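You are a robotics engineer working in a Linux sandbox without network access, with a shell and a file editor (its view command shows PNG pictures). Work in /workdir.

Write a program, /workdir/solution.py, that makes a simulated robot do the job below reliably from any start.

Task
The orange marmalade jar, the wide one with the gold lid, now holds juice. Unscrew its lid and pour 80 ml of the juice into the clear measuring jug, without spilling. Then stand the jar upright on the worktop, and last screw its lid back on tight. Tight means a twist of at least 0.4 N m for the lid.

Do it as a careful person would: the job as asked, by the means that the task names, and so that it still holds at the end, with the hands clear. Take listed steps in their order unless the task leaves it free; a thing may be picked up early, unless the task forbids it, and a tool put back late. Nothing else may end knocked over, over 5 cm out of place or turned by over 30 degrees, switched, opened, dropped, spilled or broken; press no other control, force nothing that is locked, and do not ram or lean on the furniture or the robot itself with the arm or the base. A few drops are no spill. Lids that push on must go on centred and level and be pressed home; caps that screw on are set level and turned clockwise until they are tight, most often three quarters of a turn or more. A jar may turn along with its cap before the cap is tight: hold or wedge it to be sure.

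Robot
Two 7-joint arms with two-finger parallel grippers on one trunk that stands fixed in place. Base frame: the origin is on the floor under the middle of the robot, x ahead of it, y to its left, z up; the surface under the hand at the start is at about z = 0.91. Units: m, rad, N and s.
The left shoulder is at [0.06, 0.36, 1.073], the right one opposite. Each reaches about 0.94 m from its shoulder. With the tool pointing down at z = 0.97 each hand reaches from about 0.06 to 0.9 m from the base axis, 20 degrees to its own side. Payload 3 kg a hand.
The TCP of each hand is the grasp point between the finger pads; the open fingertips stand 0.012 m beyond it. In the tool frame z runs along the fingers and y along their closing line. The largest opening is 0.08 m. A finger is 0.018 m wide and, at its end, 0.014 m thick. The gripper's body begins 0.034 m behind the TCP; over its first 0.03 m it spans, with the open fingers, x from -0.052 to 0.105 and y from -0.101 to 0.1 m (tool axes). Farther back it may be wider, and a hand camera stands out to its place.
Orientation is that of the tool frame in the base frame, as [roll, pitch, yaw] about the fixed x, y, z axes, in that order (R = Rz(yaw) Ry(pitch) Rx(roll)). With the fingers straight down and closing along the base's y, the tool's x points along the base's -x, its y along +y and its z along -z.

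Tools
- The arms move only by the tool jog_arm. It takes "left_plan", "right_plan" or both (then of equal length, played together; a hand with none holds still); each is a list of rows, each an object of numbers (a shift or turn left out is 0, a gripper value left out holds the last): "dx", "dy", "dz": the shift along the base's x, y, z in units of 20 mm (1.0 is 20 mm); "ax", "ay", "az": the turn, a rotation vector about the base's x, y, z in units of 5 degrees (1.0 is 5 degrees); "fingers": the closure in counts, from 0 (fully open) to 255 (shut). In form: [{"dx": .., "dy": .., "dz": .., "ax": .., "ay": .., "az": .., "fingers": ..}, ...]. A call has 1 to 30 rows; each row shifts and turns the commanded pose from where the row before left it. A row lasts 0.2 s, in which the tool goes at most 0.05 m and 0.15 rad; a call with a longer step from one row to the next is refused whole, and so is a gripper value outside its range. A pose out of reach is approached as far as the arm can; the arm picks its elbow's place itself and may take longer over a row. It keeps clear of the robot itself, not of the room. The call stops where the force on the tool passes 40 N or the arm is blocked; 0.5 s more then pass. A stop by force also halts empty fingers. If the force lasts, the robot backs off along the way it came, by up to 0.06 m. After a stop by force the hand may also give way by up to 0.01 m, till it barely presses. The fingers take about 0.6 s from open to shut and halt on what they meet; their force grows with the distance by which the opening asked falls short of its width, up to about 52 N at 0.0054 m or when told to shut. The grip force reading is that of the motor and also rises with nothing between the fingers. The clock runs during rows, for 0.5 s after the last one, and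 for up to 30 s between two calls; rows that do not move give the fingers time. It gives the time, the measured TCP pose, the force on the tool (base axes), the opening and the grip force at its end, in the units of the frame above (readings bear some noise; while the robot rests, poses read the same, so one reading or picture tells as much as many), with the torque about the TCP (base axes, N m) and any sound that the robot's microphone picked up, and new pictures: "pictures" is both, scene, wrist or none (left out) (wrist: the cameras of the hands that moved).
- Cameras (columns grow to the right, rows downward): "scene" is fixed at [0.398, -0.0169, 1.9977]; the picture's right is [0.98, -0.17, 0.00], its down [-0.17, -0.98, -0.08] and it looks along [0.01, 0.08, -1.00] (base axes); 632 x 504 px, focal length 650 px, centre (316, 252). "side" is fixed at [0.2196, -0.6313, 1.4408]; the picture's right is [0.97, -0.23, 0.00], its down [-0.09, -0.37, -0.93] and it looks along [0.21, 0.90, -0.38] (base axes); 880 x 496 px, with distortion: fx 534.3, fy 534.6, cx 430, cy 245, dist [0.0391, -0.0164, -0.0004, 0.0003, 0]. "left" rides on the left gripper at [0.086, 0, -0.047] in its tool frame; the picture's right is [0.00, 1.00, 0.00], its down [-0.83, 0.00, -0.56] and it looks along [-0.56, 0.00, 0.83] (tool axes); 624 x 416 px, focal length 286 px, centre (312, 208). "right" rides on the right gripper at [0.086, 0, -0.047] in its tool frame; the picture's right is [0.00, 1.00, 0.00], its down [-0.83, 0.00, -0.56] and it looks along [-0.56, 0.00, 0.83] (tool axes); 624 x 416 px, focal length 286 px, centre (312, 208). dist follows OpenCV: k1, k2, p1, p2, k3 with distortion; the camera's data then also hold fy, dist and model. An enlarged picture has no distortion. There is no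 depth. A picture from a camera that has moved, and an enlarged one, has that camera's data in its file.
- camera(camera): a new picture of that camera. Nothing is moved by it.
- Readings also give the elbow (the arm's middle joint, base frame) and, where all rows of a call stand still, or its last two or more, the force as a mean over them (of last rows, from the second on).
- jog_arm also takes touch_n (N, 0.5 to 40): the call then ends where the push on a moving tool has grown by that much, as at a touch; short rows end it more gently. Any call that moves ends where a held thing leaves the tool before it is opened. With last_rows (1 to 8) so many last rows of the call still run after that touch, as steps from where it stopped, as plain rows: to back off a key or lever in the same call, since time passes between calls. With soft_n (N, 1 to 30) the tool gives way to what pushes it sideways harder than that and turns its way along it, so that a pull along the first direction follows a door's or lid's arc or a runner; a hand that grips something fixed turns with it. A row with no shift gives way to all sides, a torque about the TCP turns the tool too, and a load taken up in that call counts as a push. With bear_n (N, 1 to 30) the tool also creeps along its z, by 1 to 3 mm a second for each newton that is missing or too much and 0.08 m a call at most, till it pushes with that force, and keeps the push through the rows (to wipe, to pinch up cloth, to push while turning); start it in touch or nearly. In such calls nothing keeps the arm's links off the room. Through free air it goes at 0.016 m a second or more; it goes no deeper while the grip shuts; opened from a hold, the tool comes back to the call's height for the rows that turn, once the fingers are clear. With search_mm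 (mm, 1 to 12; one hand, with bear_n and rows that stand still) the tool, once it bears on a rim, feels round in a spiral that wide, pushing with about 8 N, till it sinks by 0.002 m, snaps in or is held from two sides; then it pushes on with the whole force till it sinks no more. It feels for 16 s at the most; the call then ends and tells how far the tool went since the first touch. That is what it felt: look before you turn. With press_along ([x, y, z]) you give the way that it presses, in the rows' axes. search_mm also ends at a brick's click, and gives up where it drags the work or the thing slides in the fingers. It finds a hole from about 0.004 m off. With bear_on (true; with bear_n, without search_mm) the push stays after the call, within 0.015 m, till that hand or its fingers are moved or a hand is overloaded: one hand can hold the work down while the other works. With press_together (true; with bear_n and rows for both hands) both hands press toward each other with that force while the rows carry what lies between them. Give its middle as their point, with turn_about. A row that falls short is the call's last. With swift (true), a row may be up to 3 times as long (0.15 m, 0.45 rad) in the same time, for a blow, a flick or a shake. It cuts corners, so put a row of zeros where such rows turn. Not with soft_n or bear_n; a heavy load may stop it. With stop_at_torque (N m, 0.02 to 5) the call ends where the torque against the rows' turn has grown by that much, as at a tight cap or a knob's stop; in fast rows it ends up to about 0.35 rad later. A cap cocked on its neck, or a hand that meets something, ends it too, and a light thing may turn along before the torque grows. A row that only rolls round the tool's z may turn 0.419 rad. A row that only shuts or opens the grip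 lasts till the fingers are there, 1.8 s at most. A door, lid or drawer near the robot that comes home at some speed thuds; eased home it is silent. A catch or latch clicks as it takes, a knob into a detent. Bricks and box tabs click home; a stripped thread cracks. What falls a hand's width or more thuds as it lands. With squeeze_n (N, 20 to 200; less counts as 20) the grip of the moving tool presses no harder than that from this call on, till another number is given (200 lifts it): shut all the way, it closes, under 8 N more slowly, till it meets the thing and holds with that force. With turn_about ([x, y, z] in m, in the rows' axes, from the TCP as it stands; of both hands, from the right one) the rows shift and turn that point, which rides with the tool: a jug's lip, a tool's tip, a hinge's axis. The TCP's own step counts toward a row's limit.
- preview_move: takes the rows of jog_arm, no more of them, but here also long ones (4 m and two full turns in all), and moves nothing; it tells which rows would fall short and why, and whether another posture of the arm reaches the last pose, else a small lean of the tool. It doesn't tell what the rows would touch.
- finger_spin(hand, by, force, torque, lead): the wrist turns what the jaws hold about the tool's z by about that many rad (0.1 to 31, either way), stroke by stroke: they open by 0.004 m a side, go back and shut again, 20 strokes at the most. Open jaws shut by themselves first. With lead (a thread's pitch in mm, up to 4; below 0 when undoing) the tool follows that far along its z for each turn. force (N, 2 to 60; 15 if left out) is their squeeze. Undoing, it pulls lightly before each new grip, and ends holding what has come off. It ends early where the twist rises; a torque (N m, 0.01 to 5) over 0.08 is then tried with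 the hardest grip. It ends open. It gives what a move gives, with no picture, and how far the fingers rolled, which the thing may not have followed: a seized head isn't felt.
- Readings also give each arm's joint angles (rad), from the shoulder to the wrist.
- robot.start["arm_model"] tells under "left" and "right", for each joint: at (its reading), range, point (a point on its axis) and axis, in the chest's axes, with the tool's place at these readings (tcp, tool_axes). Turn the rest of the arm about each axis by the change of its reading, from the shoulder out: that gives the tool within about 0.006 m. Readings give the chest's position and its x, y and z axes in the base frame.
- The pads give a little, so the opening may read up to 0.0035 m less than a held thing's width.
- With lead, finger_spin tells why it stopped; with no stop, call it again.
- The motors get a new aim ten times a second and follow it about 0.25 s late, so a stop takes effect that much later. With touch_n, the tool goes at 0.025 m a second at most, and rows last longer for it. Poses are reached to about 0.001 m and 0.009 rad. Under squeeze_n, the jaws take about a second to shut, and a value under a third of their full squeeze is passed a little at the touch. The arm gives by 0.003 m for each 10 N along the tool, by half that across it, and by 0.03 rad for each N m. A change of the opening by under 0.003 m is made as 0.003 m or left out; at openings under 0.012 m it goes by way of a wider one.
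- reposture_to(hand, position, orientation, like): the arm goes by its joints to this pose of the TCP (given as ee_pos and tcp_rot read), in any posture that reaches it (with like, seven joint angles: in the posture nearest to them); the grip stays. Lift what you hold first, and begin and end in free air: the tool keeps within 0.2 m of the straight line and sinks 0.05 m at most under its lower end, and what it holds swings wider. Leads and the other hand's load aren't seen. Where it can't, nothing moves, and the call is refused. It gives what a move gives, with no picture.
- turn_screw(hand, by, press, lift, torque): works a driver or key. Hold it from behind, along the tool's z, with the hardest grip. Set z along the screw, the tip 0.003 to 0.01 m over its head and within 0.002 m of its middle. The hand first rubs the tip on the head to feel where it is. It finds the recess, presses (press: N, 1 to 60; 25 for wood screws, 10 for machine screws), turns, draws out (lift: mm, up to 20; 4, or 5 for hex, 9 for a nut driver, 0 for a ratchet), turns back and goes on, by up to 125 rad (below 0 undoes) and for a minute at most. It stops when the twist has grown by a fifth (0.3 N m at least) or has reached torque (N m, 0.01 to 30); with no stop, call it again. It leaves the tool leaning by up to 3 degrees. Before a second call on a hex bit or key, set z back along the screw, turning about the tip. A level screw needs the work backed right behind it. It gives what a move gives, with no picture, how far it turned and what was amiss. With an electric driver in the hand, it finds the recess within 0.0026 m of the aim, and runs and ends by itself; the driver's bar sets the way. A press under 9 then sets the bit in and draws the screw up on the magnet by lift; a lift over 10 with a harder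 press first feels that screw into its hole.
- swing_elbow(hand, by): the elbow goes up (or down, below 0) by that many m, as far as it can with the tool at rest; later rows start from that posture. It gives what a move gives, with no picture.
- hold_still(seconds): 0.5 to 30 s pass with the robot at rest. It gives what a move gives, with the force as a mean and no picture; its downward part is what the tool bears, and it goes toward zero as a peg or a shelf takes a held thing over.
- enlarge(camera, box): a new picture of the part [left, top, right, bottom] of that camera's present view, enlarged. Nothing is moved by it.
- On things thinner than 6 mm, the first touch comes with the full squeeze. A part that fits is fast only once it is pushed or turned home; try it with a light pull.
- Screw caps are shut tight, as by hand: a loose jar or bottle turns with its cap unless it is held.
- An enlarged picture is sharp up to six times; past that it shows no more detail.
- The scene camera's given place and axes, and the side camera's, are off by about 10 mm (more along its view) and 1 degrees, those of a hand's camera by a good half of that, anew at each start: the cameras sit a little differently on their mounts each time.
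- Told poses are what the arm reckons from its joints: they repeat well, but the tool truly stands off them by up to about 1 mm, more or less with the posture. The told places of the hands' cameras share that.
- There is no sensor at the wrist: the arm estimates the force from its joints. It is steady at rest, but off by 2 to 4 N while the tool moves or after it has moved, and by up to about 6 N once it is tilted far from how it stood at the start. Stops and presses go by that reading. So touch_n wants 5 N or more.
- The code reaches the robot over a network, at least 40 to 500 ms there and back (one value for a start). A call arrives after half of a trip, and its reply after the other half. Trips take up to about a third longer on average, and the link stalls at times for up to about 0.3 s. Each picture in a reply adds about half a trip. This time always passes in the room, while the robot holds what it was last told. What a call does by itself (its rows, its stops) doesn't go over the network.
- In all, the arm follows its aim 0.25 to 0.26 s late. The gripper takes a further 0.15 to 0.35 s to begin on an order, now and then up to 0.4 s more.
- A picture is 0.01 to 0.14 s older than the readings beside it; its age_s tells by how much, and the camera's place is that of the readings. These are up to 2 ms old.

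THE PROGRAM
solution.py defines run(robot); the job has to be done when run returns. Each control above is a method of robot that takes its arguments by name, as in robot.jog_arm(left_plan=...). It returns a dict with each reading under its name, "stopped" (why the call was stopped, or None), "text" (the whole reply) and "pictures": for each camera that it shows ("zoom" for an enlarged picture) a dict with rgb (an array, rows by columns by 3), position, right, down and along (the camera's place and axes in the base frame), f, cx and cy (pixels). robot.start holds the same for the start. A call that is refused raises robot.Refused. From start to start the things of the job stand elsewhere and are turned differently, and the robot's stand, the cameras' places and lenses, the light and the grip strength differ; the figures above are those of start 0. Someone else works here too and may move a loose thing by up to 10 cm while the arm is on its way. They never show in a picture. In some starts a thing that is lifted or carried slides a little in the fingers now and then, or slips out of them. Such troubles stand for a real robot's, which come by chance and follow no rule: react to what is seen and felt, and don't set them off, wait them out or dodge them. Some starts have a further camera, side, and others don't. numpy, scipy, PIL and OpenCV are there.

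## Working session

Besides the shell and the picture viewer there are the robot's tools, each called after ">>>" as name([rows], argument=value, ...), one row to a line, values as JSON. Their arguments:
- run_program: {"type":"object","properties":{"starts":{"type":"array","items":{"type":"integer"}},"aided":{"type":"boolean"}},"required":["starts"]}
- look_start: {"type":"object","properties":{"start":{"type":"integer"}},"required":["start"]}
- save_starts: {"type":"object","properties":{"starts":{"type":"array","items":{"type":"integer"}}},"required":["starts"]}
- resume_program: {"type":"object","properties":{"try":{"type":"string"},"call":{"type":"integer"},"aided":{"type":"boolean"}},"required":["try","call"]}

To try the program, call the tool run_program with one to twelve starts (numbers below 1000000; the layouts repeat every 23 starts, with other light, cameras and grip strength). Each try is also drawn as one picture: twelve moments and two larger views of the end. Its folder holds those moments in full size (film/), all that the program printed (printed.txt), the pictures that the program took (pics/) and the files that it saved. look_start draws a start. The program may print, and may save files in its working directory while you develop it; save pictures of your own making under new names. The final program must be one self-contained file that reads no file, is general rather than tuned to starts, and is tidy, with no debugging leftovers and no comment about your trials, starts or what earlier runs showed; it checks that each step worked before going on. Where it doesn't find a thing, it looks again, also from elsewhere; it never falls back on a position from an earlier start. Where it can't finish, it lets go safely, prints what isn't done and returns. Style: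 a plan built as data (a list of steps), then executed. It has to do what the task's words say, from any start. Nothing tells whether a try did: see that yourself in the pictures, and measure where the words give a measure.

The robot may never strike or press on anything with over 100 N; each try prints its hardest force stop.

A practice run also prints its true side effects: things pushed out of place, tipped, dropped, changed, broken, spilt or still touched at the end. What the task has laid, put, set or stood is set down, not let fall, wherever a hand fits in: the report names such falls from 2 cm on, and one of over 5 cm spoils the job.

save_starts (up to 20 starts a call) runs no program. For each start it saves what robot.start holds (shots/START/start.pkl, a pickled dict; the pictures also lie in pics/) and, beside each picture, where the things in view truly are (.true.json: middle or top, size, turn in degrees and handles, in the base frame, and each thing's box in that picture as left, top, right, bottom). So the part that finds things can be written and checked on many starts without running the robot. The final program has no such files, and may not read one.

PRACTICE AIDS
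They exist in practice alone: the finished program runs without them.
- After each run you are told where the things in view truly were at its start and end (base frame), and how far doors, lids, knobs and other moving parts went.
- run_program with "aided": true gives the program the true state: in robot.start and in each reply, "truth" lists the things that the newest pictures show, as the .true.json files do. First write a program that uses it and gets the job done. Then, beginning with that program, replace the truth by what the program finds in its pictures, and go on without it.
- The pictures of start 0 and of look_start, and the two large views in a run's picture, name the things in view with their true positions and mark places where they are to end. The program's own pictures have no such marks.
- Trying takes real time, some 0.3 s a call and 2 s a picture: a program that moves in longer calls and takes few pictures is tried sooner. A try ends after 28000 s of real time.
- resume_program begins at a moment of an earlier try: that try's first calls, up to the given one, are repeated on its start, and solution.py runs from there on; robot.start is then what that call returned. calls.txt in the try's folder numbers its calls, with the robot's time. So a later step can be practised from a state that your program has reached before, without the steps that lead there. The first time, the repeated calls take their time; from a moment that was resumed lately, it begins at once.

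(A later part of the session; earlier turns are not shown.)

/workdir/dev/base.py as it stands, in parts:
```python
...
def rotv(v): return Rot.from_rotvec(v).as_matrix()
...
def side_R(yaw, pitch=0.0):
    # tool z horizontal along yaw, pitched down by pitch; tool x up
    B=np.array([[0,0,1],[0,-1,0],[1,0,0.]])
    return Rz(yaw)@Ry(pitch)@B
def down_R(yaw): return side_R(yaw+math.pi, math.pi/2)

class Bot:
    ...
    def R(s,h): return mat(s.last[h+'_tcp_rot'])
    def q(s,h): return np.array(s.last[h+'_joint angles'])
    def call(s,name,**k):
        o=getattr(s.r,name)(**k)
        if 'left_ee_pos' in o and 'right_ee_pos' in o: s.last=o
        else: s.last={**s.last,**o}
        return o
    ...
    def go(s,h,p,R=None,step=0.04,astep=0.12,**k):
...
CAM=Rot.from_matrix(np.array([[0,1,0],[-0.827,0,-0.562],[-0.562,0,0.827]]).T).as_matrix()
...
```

>>> run_program(starts=[13], aided=true)

```text
start 13: the program ran to its end; ended at 36 s after 31 calls; force stops 0; side effects: none; picture: runs/009_start13/film.png
truly, at the start (base frame, m): orange marmalade jar middle [0.274, -0.198, 0.961], turned 119.0 degrees; measuring jug middle [0.36, 0.351, 0.982], turned 85.0 degrees; main worktop top [0.69, 0.186, 0.91], turned 90.0 degrees; lid middle [0.274, -0.198, 1.009], turned 119.0 degrees; lid middle [0.663, -0.28, 1.004], turned 110.0 degrees; blender plug middle [0.58, 0.247, 0.978], turned 0.0 degrees
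truly, at the end (base frame, m): orange marmalade jar middle [0.274, -0.198, 0.961], turned 119.0 degrees; measuring jug middle [0.36, 0.351, 0.982], turned 85.0 degrees; main worktop top [0.69, 0.186, 0.91], turned 90.0 degrees; lid middle [0.274, -0.198, 1.009], turned 119.0 degrees; blender rotor middle [0.643, -0.046, 0.942], turned to 0.0 degrees (shut 0.0, open 360.0); lid middle [0.663, -0.28, 1.004], turned 110.0 degrees; blender plug middle [0.58, 0.247, 0.978], turned 0.0 degrees; spice jar middle [0.663, -0.28, 0.96], turned 110.0 degrees
truly, parts that move: blender rotor turns from 0 (shut) to 360 (open) degrees: 0 at the start, 0 to 0 on the way, 0 at the end; blender button slides from 0 (shut) to 3 (open) mm: -0 at the start, -0 to -0 on the way, -0 at the end
go left [0.35 0.45 1.35] err 0.0008 0.004 stop None q [ 0.091 -0.696 -0.213  1.96  -0.138  1.862 -0.115] F [0.5, 0.5, -0.8] [-0.04, 0.08, 0.18]
go right [ 0.4974 -0.05    1.1311] err 0.0002 0.003 stop None q [ 0.272 -0.075  0.333  1.995  0.026  1.22   0.599] F [0.8, -0.3, 0.4] [0.09, 0.08, -0.04]
go right [ 0.3686 -0.05    1.1081] err 0.0009 0.004 stop None q [ 0.351 -0.579  0.503  2.587 -0.075  0.771  0.871] F [0.8, -0.5, 1.9] [0.06, 0.1, -0.05]
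go right [ 0.5387 -0.1216  1.1311] err 0.0007 0.009 stop None q [ 0.435 -0.072  0.026  1.997  0.003  1.225 -0.588] F [-0.2, -2.1, 0.5] [0.12, -0.16, -0.05]
go right [ 0.4743 -0.2331  1.1081] err 0.0008 0.011 stop None q [ 0.415 -0.541 -0.192  2.604  0.309  0.777 -1.004] F [-0.8, -0.2, 3.0] [-0.09, -0.04, -0.14]
go right [0.5387 0.0216 1.1311] err 0.0002 0.013 stop None q [ 0.215  0.183  0.497  1.705 -0.084  1.274  1.787] F [0.4, -0.4, 1.2] [0.16, -0.22, 0.08]
go right [0.4743 0.1331 1.1081] err 0.0008 0.003 stop None q [ 1.068  0.405 -0.098  1.421 -0.354  1.517  2.075] F [1.4, -1.2, 1.1] [0.12, 0.05, -0.05]
go right [0.6213 0.0216 1.1311] err 0.0120 0.079 stop None q [ 1.391  1.401 -2.007  1.279  1.489  2.035  2.07 ] F [-1.4, -0.4, 2.1] [0.03, -0.15, 0.02]
go right [0.6857 0.1331 1.1081] err 0.1291 0.415 stop None q [ 1.391  1.4   -2.005  1.276  1.487  2.035  2.072] F [-1.1, -0.9, 2.1] [0.06, -0.11, 0.03]
go right [ 0.42 -0.1   1.2 ] err 0.0010 0.004 stop None q [ 1.943  1.372 -2.257  2.011  1.044  2.068 -0.279] F [1.8, -0.6, 0.2] [0.05, 0.12, 0.15]
go right [ 0.42 -0.05  1.1 ] err 0.0007 0.009 stop None q [ 1.948  1.265 -1.859  1.775  0.719  2.053 -1.124] F [1.8, -0.4, 1.6] [0.17, 0.06, -0.02]
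grip right 0 0.0802 0.0 F [1.1, -1.1, 1.3] [0.18, 0.04, -0.01] None
grip right 120 0.0422 0.2 F [1.1, -1.2, 1.4] [0.19, 0.04, -0.01] None
grip right 240 0.0042 0.0 F [1.0, -1.3, 1.4] [0.21, 0.04, -0.03] None
grip right 0 0.0802 0.1 F [1.1, -1.3, 1.3] [0.21, 0.05, -0.02] None
[ 0.43620999 -0.198       1.08699538] [ 0.33932148 -0.198       1.07224355]
[ 0.45132615 -0.22926738  1.05705048] [ 0.35483648 -0.21225365  1.05934729]
[ 0.46115001 -0.30605111  1.01122901] [ 0.37970448 -0.25902851  1.03880617]
```

```bash
cd /workdir/dev; cat > ba.py <<'E'
exec(open('base.py').read())
from scipy.optimize import least_squares
def handeye(S):
    sift=cv2.SIFT_create(contrastThreshold=0.02)
    F=[]
    for s in S:
        g=cv2.cvtColor(s['pic']['rgb'],cv2.COLOR_RGB2GRAY)
        m=np.full(g.shape,255,np.uint8); m[280:,:240]=0; m[280:,400:]=0
        F.append(sift.detectAndCompute(g,m))
    pairs=[]
    for i in range(len(S)):
        for j in range(i):
            for a,b in cv2.BFMatcher().knnMatch(F[i][1],F[j][1],k=2):
                if a.distance<0.7*b.distance: pairs.append((i,j,*F[i][0][a.queryIdx].pt,*F[j][0][a.trainIdx].pt))
    P=np.array(pairs); I,J=P[:,0].astype(int),P[:,1].astype(int)
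    pos=np.array([s['pic']['position'] for s in S]); A=np.array([np.array([s['pic'][k] for k in('right','down','along')]).T for s in S])
    def res(x):
        p=pos+A@x[:3]; R=A@rotv(x[3:6]); f=285.6+x[6]
        ray=lambda i,u:np.einsum('nij,nj->ni',R[i],np.c_[(u+x[7:9]-[312,208])/f,np.ones(len(u))])
        a,b=ray(I,P[:,2:4]),ray(J,P[:,4:6]); t=p[I]-p[J]
        a/=np.linalg.norm(a,axis=1)[:,None]; b/=np.linalg.norm(b,axis=1)[:,None]
        e=np.einsum('ni,ni->n',np.cross(a,b),t)/np.sqrt((np.cross(t,a)**2).sum(1)+(np.cross(t,b)**2).sum(1))*285
        return np.r_[e,x[6]*100,(x[7:9]-0.25)*100]
    x=np.zeros(9)
    for sc in (3,1,0.4): x=least_squares(res,x,loss='cauchy',f_scale=sc,x_scale=[.005]*3+[.01]*3+[1]*3).x
    r=res(x); print(len(P),'inl',(abs(r)<1).sum(),'rms',np.median(abs(r)),'x',np.round(x[:3]*1000,2),np.round(np.degrees(x[3:6]),3),x[6:])
    return x
if __name__=='__main__':
    D=pickle.load(open('../runs/009_start13/cal13.pkl','rb'))
    S=[d for d in D if d['tag']=='sfm']
    x=handeye(S); handeye(S[:4]); handeye(S[2:]);
    np.save('x13.npy',x)
    for d in D:
        p=d['pic']; print(d['tag'],p['rgb'].shape,p['f'],p['cx'],p['cy'],np.round(d['R'].T@(p['position']-d['pos']),4),np.round(d['R'].T@p['along'],4),d['w'])
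    zz=[d['pic']['rgb'] for d in D if d['tag']=='fingzz']; z=[d['pic']['rgb'] for d in D if d['tag']=='fingz']
    M=np.hstack(zz); M=cv2.resize(M,None,fx=1.5,fy=1.5,interpolation=cv2.INTER_CUBIC)
    M=(255*(M/255.)**0.6).astype(np.uint8)
    cv2.imwrite('/tmp/m.png',M[...,::-1]); print(M.shape)
E
python3 ba.py
```

```text
342 inl 76 rms 16.21872677704673 x [-17.73   4.97  -5.4 ] [ 1.021  0.981 -0.505] [3.65305803e-06 2.50006593e-01 2.50003233e-01]
66 inl 20 rms 6.005870590268641 x [-15.52 -17.07  63.2 ] [ 0.343  2.994 -3.203] [-8.36614752e-10  2.50003362e-01  2.49997222e-01]
175 inl 60 rms 7.438995922113322 x [-16.94 -18.42 117.42] [ 5.649 -0.212  0.324] [2.03269193e-06 2.50013019e-01 2.50000035e-01]
sfm (416, 624, 3) 285.6 312.0 208.0 [ 0.0865  0.0017 -0.0471] [-5.620e-01 -2.000e-04  8.272e-01] 0.0802
sfm (416, 624, 3) 285.6 312.0 208.0 [ 0.0866  0.001  -0.0481] [-5.604e-01 -4.000e-04  8.282e-01] 0.0802
sfm (416, 624, 3) 285.6 312.0 208.0 [ 0.0847  0.0014 -0.0472] [-5.629e-01  3.000e-04  8.266e-01] 0.0802
sfm (416, 624, 3) 285.6 312.0 208.0 [ 0.0852  0.0009 -0.0466] [-0.5598  0.0017  0.8286] 0.0802
sfm (416, 624, 3) 285.6 312.0 208.0 [ 0.0869 -0.0004 -0.0465] [-0.5621  0.0013  0.8271] 0.0802
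sfm (416, 624, 3) 285.6 312.0 208.0 [ 0.0881 -0.0006 -0.0472] [-0.5623  0.0017  0.8269] 0.0802
sfm (416, 624, 3) 285.6 312.0 208.0 [ 0.0869 -0.0019 -0.0468] [-5.629e-01  6.000e-04  8.266e-01] 0.0802
sfm (416, 624, 3) 285.6 312.0 208.0 [ 0.0866 -0.001  -0.0468] [-5.630e-01  3.000e-04  8.264e-01] 0.0802
fing (416, 624, 3) 285.6 312.0 208.0 [ 0.0852  0.0013 -0.0472] [-5.625e-01 -4.000e-04  8.268e-01] 0.0802
fingz (416, 624, 3) 371.2 312.0 145.6 [ 0.0853  0.0013 -0.0473] [-5.625e-01 -4.000e-04  8.268e-01] 0.0802
fingzz (416, 624, 3) 791.9 728.0 -160.9 [ 0.0853  0.0013 -0.0473] [-5.625e-01 -3.000e-04  8.268e-01] 0.0802
fingzz (416, 624, 3) 791.9 -104.0 -160.9 [ 0.0853  0.0013 -0.0473] [-5.625e-01 -3.000e-04  8.268e-01] 0.0802
fing (416, 624, 3) 285.6 312.0 208.0 [ 0.0852  0.0012 -0.0474] [-5.625e-01 -3.000e-04  8.268e-01] 0.0422
fingz (416, 624, 3) 371.2 312.0 145.6 [ 0.0852  0.0012 -0.0474] [-5.625e-01 -3.000e-04  8.268e-01] 0.0422
fing (416, 624, 3) 285.6 312.0 208.0 [ 0.0853  0.0013 -0.0473] [-5.625e-01 -3.000e-04  8.268e-01] 0.0042
fingz (416, 624, 3) 371.2 312.0 145.6 [ 0.0853  0.0013 -0.0473] [-5.625e-01 -3.000e-04  8.268e-01] 0.0042
(624, 1872, 3)
```

View /tmp/m.png

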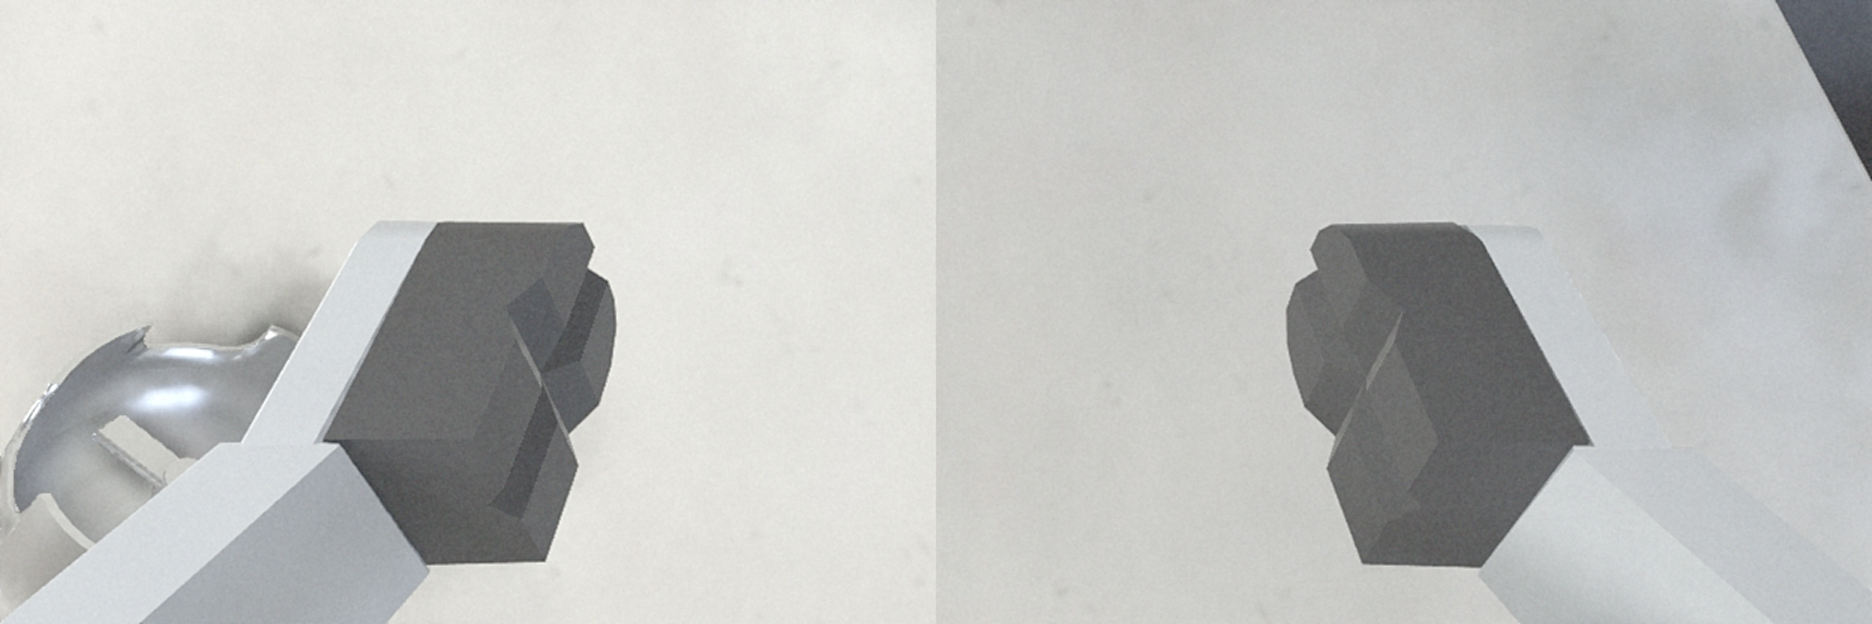

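```bash
cd /workdir/dev; cat > vis0.py <<'E'
from scipy.optimize import least_squares

class View:
    """A picture with the place and axes (right, down, along) of its camera."""

    def __init__(self, picture, place, axes):
        self.rgb = picture['rgb'].astype(np.float32)
        self.f, self.centre = picture['f'], np.array([picture['cx'], picture['cy']]) - 0.5
        self.place, self.axes = place, axes
        self.log = np.log(self.rgb.mean(axis=2) + 8)

    def project(self, points):
        c = (points - self.place) @ self.axes
        return self.f * c[..., :2] / np.maximum(c[..., 2:], 1e-3) + self.centre

    def ray(self, pixels):
        flat = (pixels - self.centre) / self.f
        return np.concatenate([flat, np.ones_like(flat[..., :1])], -1) @ self.axes.T


def sample(image, pixels, outside=0.0):
    """Values of an image at (n x m) pixel places."""
    return cv2.remap(image, np.clip(pixels, -1e4, 1e4).astype(np.float32), None, cv2.INTER_LINEAR,
                     borderValue=(outside,) * 3)


def fit_edges(image, outline, x, spread, reaches, least, signed=True):
    """Fit the parameters x so that outline(x) lies on the image's edges.

    outline(x) gives pixels and, for each, the normal along which the image gets brighter.
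    spread is how far x may stray. Returns x and the share of the outline that found an edge."""
    x, prior = np.array(x, float), np.array(x, float)
    smooth = cv2.GaussianBlur(image, (0, 0), 0.8)
    for reach in reaches:
        pixels, normals = outline(x)
        steps = np.arange(-reach - 1, reach + 1.1, 0.5)
        line = sample(smooth, pixels[:, None] + steps[:, None] * normals[:, None], np.nan)
        slope = np.nan_to_num(line[:, 2:] - line[:, :-2])
        slope, steps = slope if signed else abs(slope), steps[1:-1]
        best = (slope * (1 - 0.5 * (steps / (reach + 1)) ** 2))[:, 1:-1].argmax(axis=1) + 1
        a, b, c = (slope[np.arange(len(best)), best + k] for k in (-1, 0, 1))
        shift = steps[best] + 0.25 * np.clip((c - a) / np.maximum(2 * b - a - c, 1e-9), -2, 2)
        seen = b > least
        edges = pixels + shift[:, None] * normals

        def miss(v):
            return ((outline(v)[0] - edges) * normals).sum(axis=1)

        def cost(v):
            soft = 0.25 * reach
            e = miss(v)[seen]
            return np.r_[np.sign(e) * soft * np.sqrt(np.log1p((e / soft) ** 2)), (v - prior) / spread]

        x = least_squares(cost, x, x_scale=spread, max_nfev=15).x
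    return x, seen & (abs(miss(x)) < 0.5 * reach)
E
cat > fingfit.py <<'E'
exec(open('base.py').read()); exec(open('vis0.py').read())
import json,glob
CAM_AT=np.array([0.086,0,-0.0473])
def pad_lines(g,w):
    a,zt,zb,yo,yi,yo2=g
    L=[((a,0.002,zt),(a,yo-0.002,zt),(0,0,1)),
       ((a,yo,zt-0.003),(a,yo,zb+0.004),(0,1,0)),
       ((a-0.002,yo2,zb),(-a+0.003,yo2,zb),(0,1,0)),
       ((-a,yo-0.002,zb),(-a,0.002,zb),(-1,0,0)),
       ((-a,yi,zb+0.001),(-a,yi,zb+0.007),(0,-1,0))]
    s=np.linspace(0,1,8)[:,None]
    P=np.vstack([np.array(p)+s*(np.array(q)-p) for p,q,_ in L])+[0,w/2,0]
    T=np.repeat([np.array(q)-p for p,q,_ in L],8,0); O=np.repeat([o for *_,o in L],8,0)
    both=lambda v:np.vstack([v,v*[1,-1,1]])
    return both(P),both(T),both(O)
def outl(v,x,g,w):
    v.place=CAM_AT+CAM@x[:3]; v.axes=CAM@rotv(x[3:6])
    P,T,O=pad_lines(g,w); p=v.project(P); t=v.project(P+0.01*T)-p; n=t[:,::-1]*[1,-1]; n/=np.linalg.norm(n,axis=1)[:,None]
    n*=np.sign(((v.project(P+1e-4*O)-p)*n).sum(1))[:,None]
    return p,n
def coarse(v,g,w):
    p,n=outl(v,np.zeros(6),g,w); P=pad_lines(g,w)[0]
    G=cv2.GaussianBlur(v.log,(0,0),1.8); G=np.dstack(np.gradient(G)[::-1])
    a=np.arange(-0.016,0.0161,0.001); X=np.stack(np.meshgrid(a[3:-3],a[3:-3],a),-1).reshape(-1,3)
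    px=v.project(P[None]-(X@CAM.T)[:,None])
    s=np.clip((sample(G,px)*n).sum(-1),-0.03,0.08).mean(1)
    return np.r_[X[s.argmax()],0,0,0]
def draw(v,p,sc=3):
    im=cv2.resize((255*(v.rgb/255)**0.6).astype(np.uint8),None,fx=sc,fy=sc,interpolation=cv2.INTER_CUBIC)
    for u in p: cv2.circle(im,tuple(np.round((u+0.5)*sc-0.5).astype(int)),1,(255,0,0),-1)
    return im
if __name__=='__main__':
    D=[d for d in pickle.load(open('../runs/009_start13/cal13.pkl','rb')) if d['tag'].startswith('fing')]
    g=np.array([0.009,0.012,-0.006,0.0105,0.0005,0.0098])
    V=[View(d['pic'],None,None) for d in D]
    x=coarse(V[0],g,0.08); print(x)
    use=[1,2,3,5,7]
    big=np.vstack([V[i].log for i in use])
    def ol(z):
        gg=np.r_[z[6],0.012,z[7:]]; ps=[];ns=[]
        for k,i in enumerate(use):
            p,n=outl(V[i],z[:6],gg,D[i]['w'])
            bad=(p[:,0]<5)|(p[:,0]>619)|(p[:,1]<15)|(p[:,1]>400)
            p=p+[0,416*k]; p[bad]=-100; ps.append(p); ns.append(n)
        return np.vstack(ps),np.vstack(ns)
    z=np.r_[x,g[0],g[2:]]
    for it in range(3): z,ok=fit_edges(big,ol,z,np.array([.05]*3+[.1]*3+[.01]*5),(10,6,3,2),0.05); print(np.round(z*1000,2),ok.sum())
    p,_=ol(z); class_=V[0]; class_.rgb=np.vstack([V[i].rgb for i in use]); im=draw(class_,p,1)
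    cv2.imwrite('/tmp/m.png',np.vstack([np.hstack([im[416:832],im[832:1248]]),np.hstack([im[:416],im[1248:1664]])])[...,::-1])
E
python3 fingfit.py
```

```text
[-0.001 -0.003  0.001  0.     0.     0.   ]
[ -1.34  -5.27   6.67 -23.17  -0.07  -1.47   8.68  -3.53   9.26  -0.1
   8.03] 299
[ -1.34  -5.24   6.65 -22.76  -0.08  -1.48   8.67  -3.52   9.26  -0.11
   8.03] 302
[ -1.34  -5.26   6.68 -23.19  -0.06  -1.46   8.66  -3.54   9.26  -0.11
   8.02] 301
```

View /tmp/m.png

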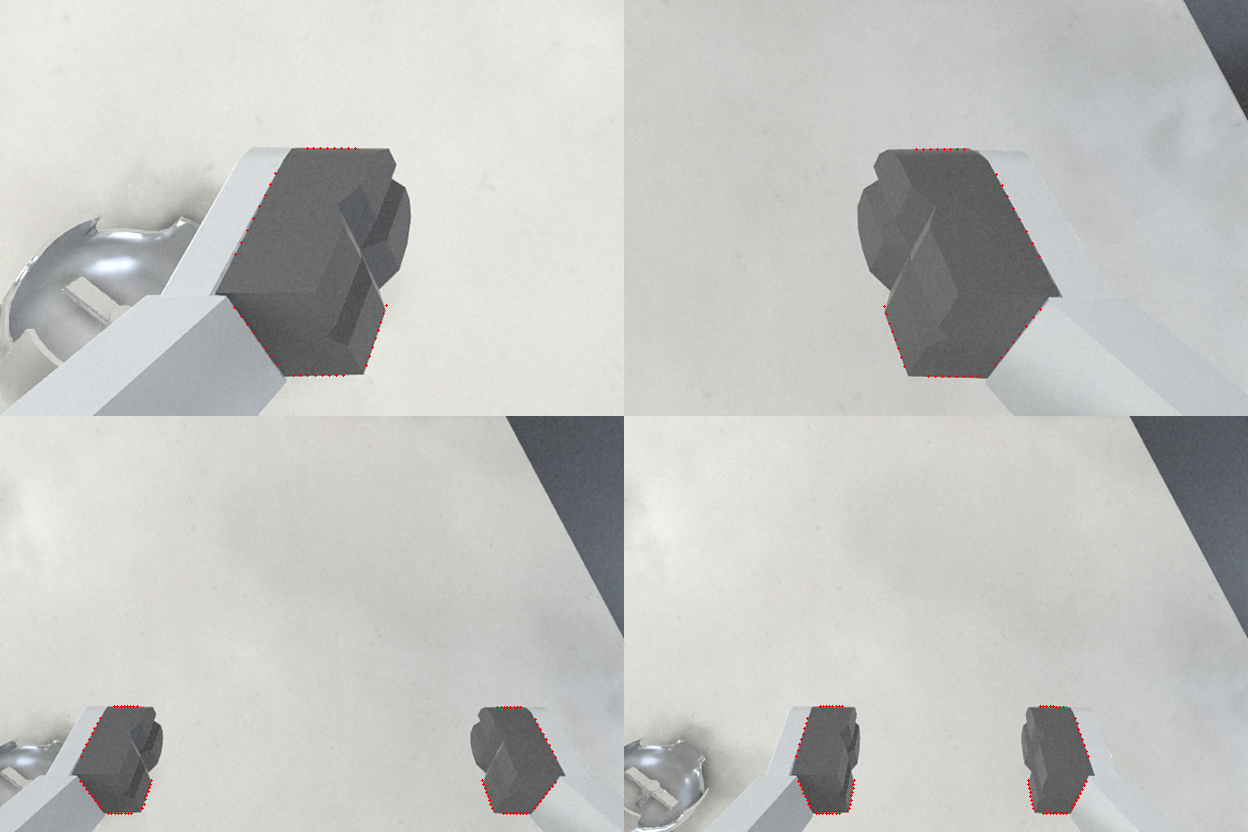

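```bash
cd /workdir/dev; cat > e6.py <<'E'
def run(robot):
    b=Bot(robot); out=[]
    def shot(tag,h,box=None,o=None):
        o=o or robot.camera(camera=h); out.append(dict(tag=tag,hand=h,pic=o['pictures'][h],pos=b.pos(h),R=b.R(h),w=b.last[h+'_grip_width'],truth=o['truth']))
    for h in ('left','right'): shot('start',h,o=robot.start)
    R=side_R(math.pi,math.radians(76))
    rows={h:b.rows(h,np.array([0.29,y,1.42])-R@[0.086,0,-0.047],R,n=12) for h,y in (('left',0.27),('right',-0.09))}
    o=b.call('jog_arm',left_plan=rows['left'],right_plan=rows['right'],pictures='wrist')
    for h in ('left','right'): shot('survey',h,o=o); print(b.pos(h),b.q(h),o['stopped'])
    J=np.array([t for t in o['truth']+robot.start['truth'] if 'marm' in t['name']][0]['centre'])
    b.go('left',[0.35,0.5,1.35])
    yaw=math.atan2(J[1]+0.36,J[0]-0.06)
    for dy in (-0.7,0.7):
        b.go('right',[J[0],J[1],1.2],down_R(yaw+dy)); 
        if dy<0: shot('high','right')
        b.go('right',[J[0],J[1],1.06],down_R(yaw+dy)); shot('hover','right')
    pickle.dump(out,open('data.pkl','wb'))
E
cat base.py kin.py e6.py > ../solution.py
```

```text
(no output)
```

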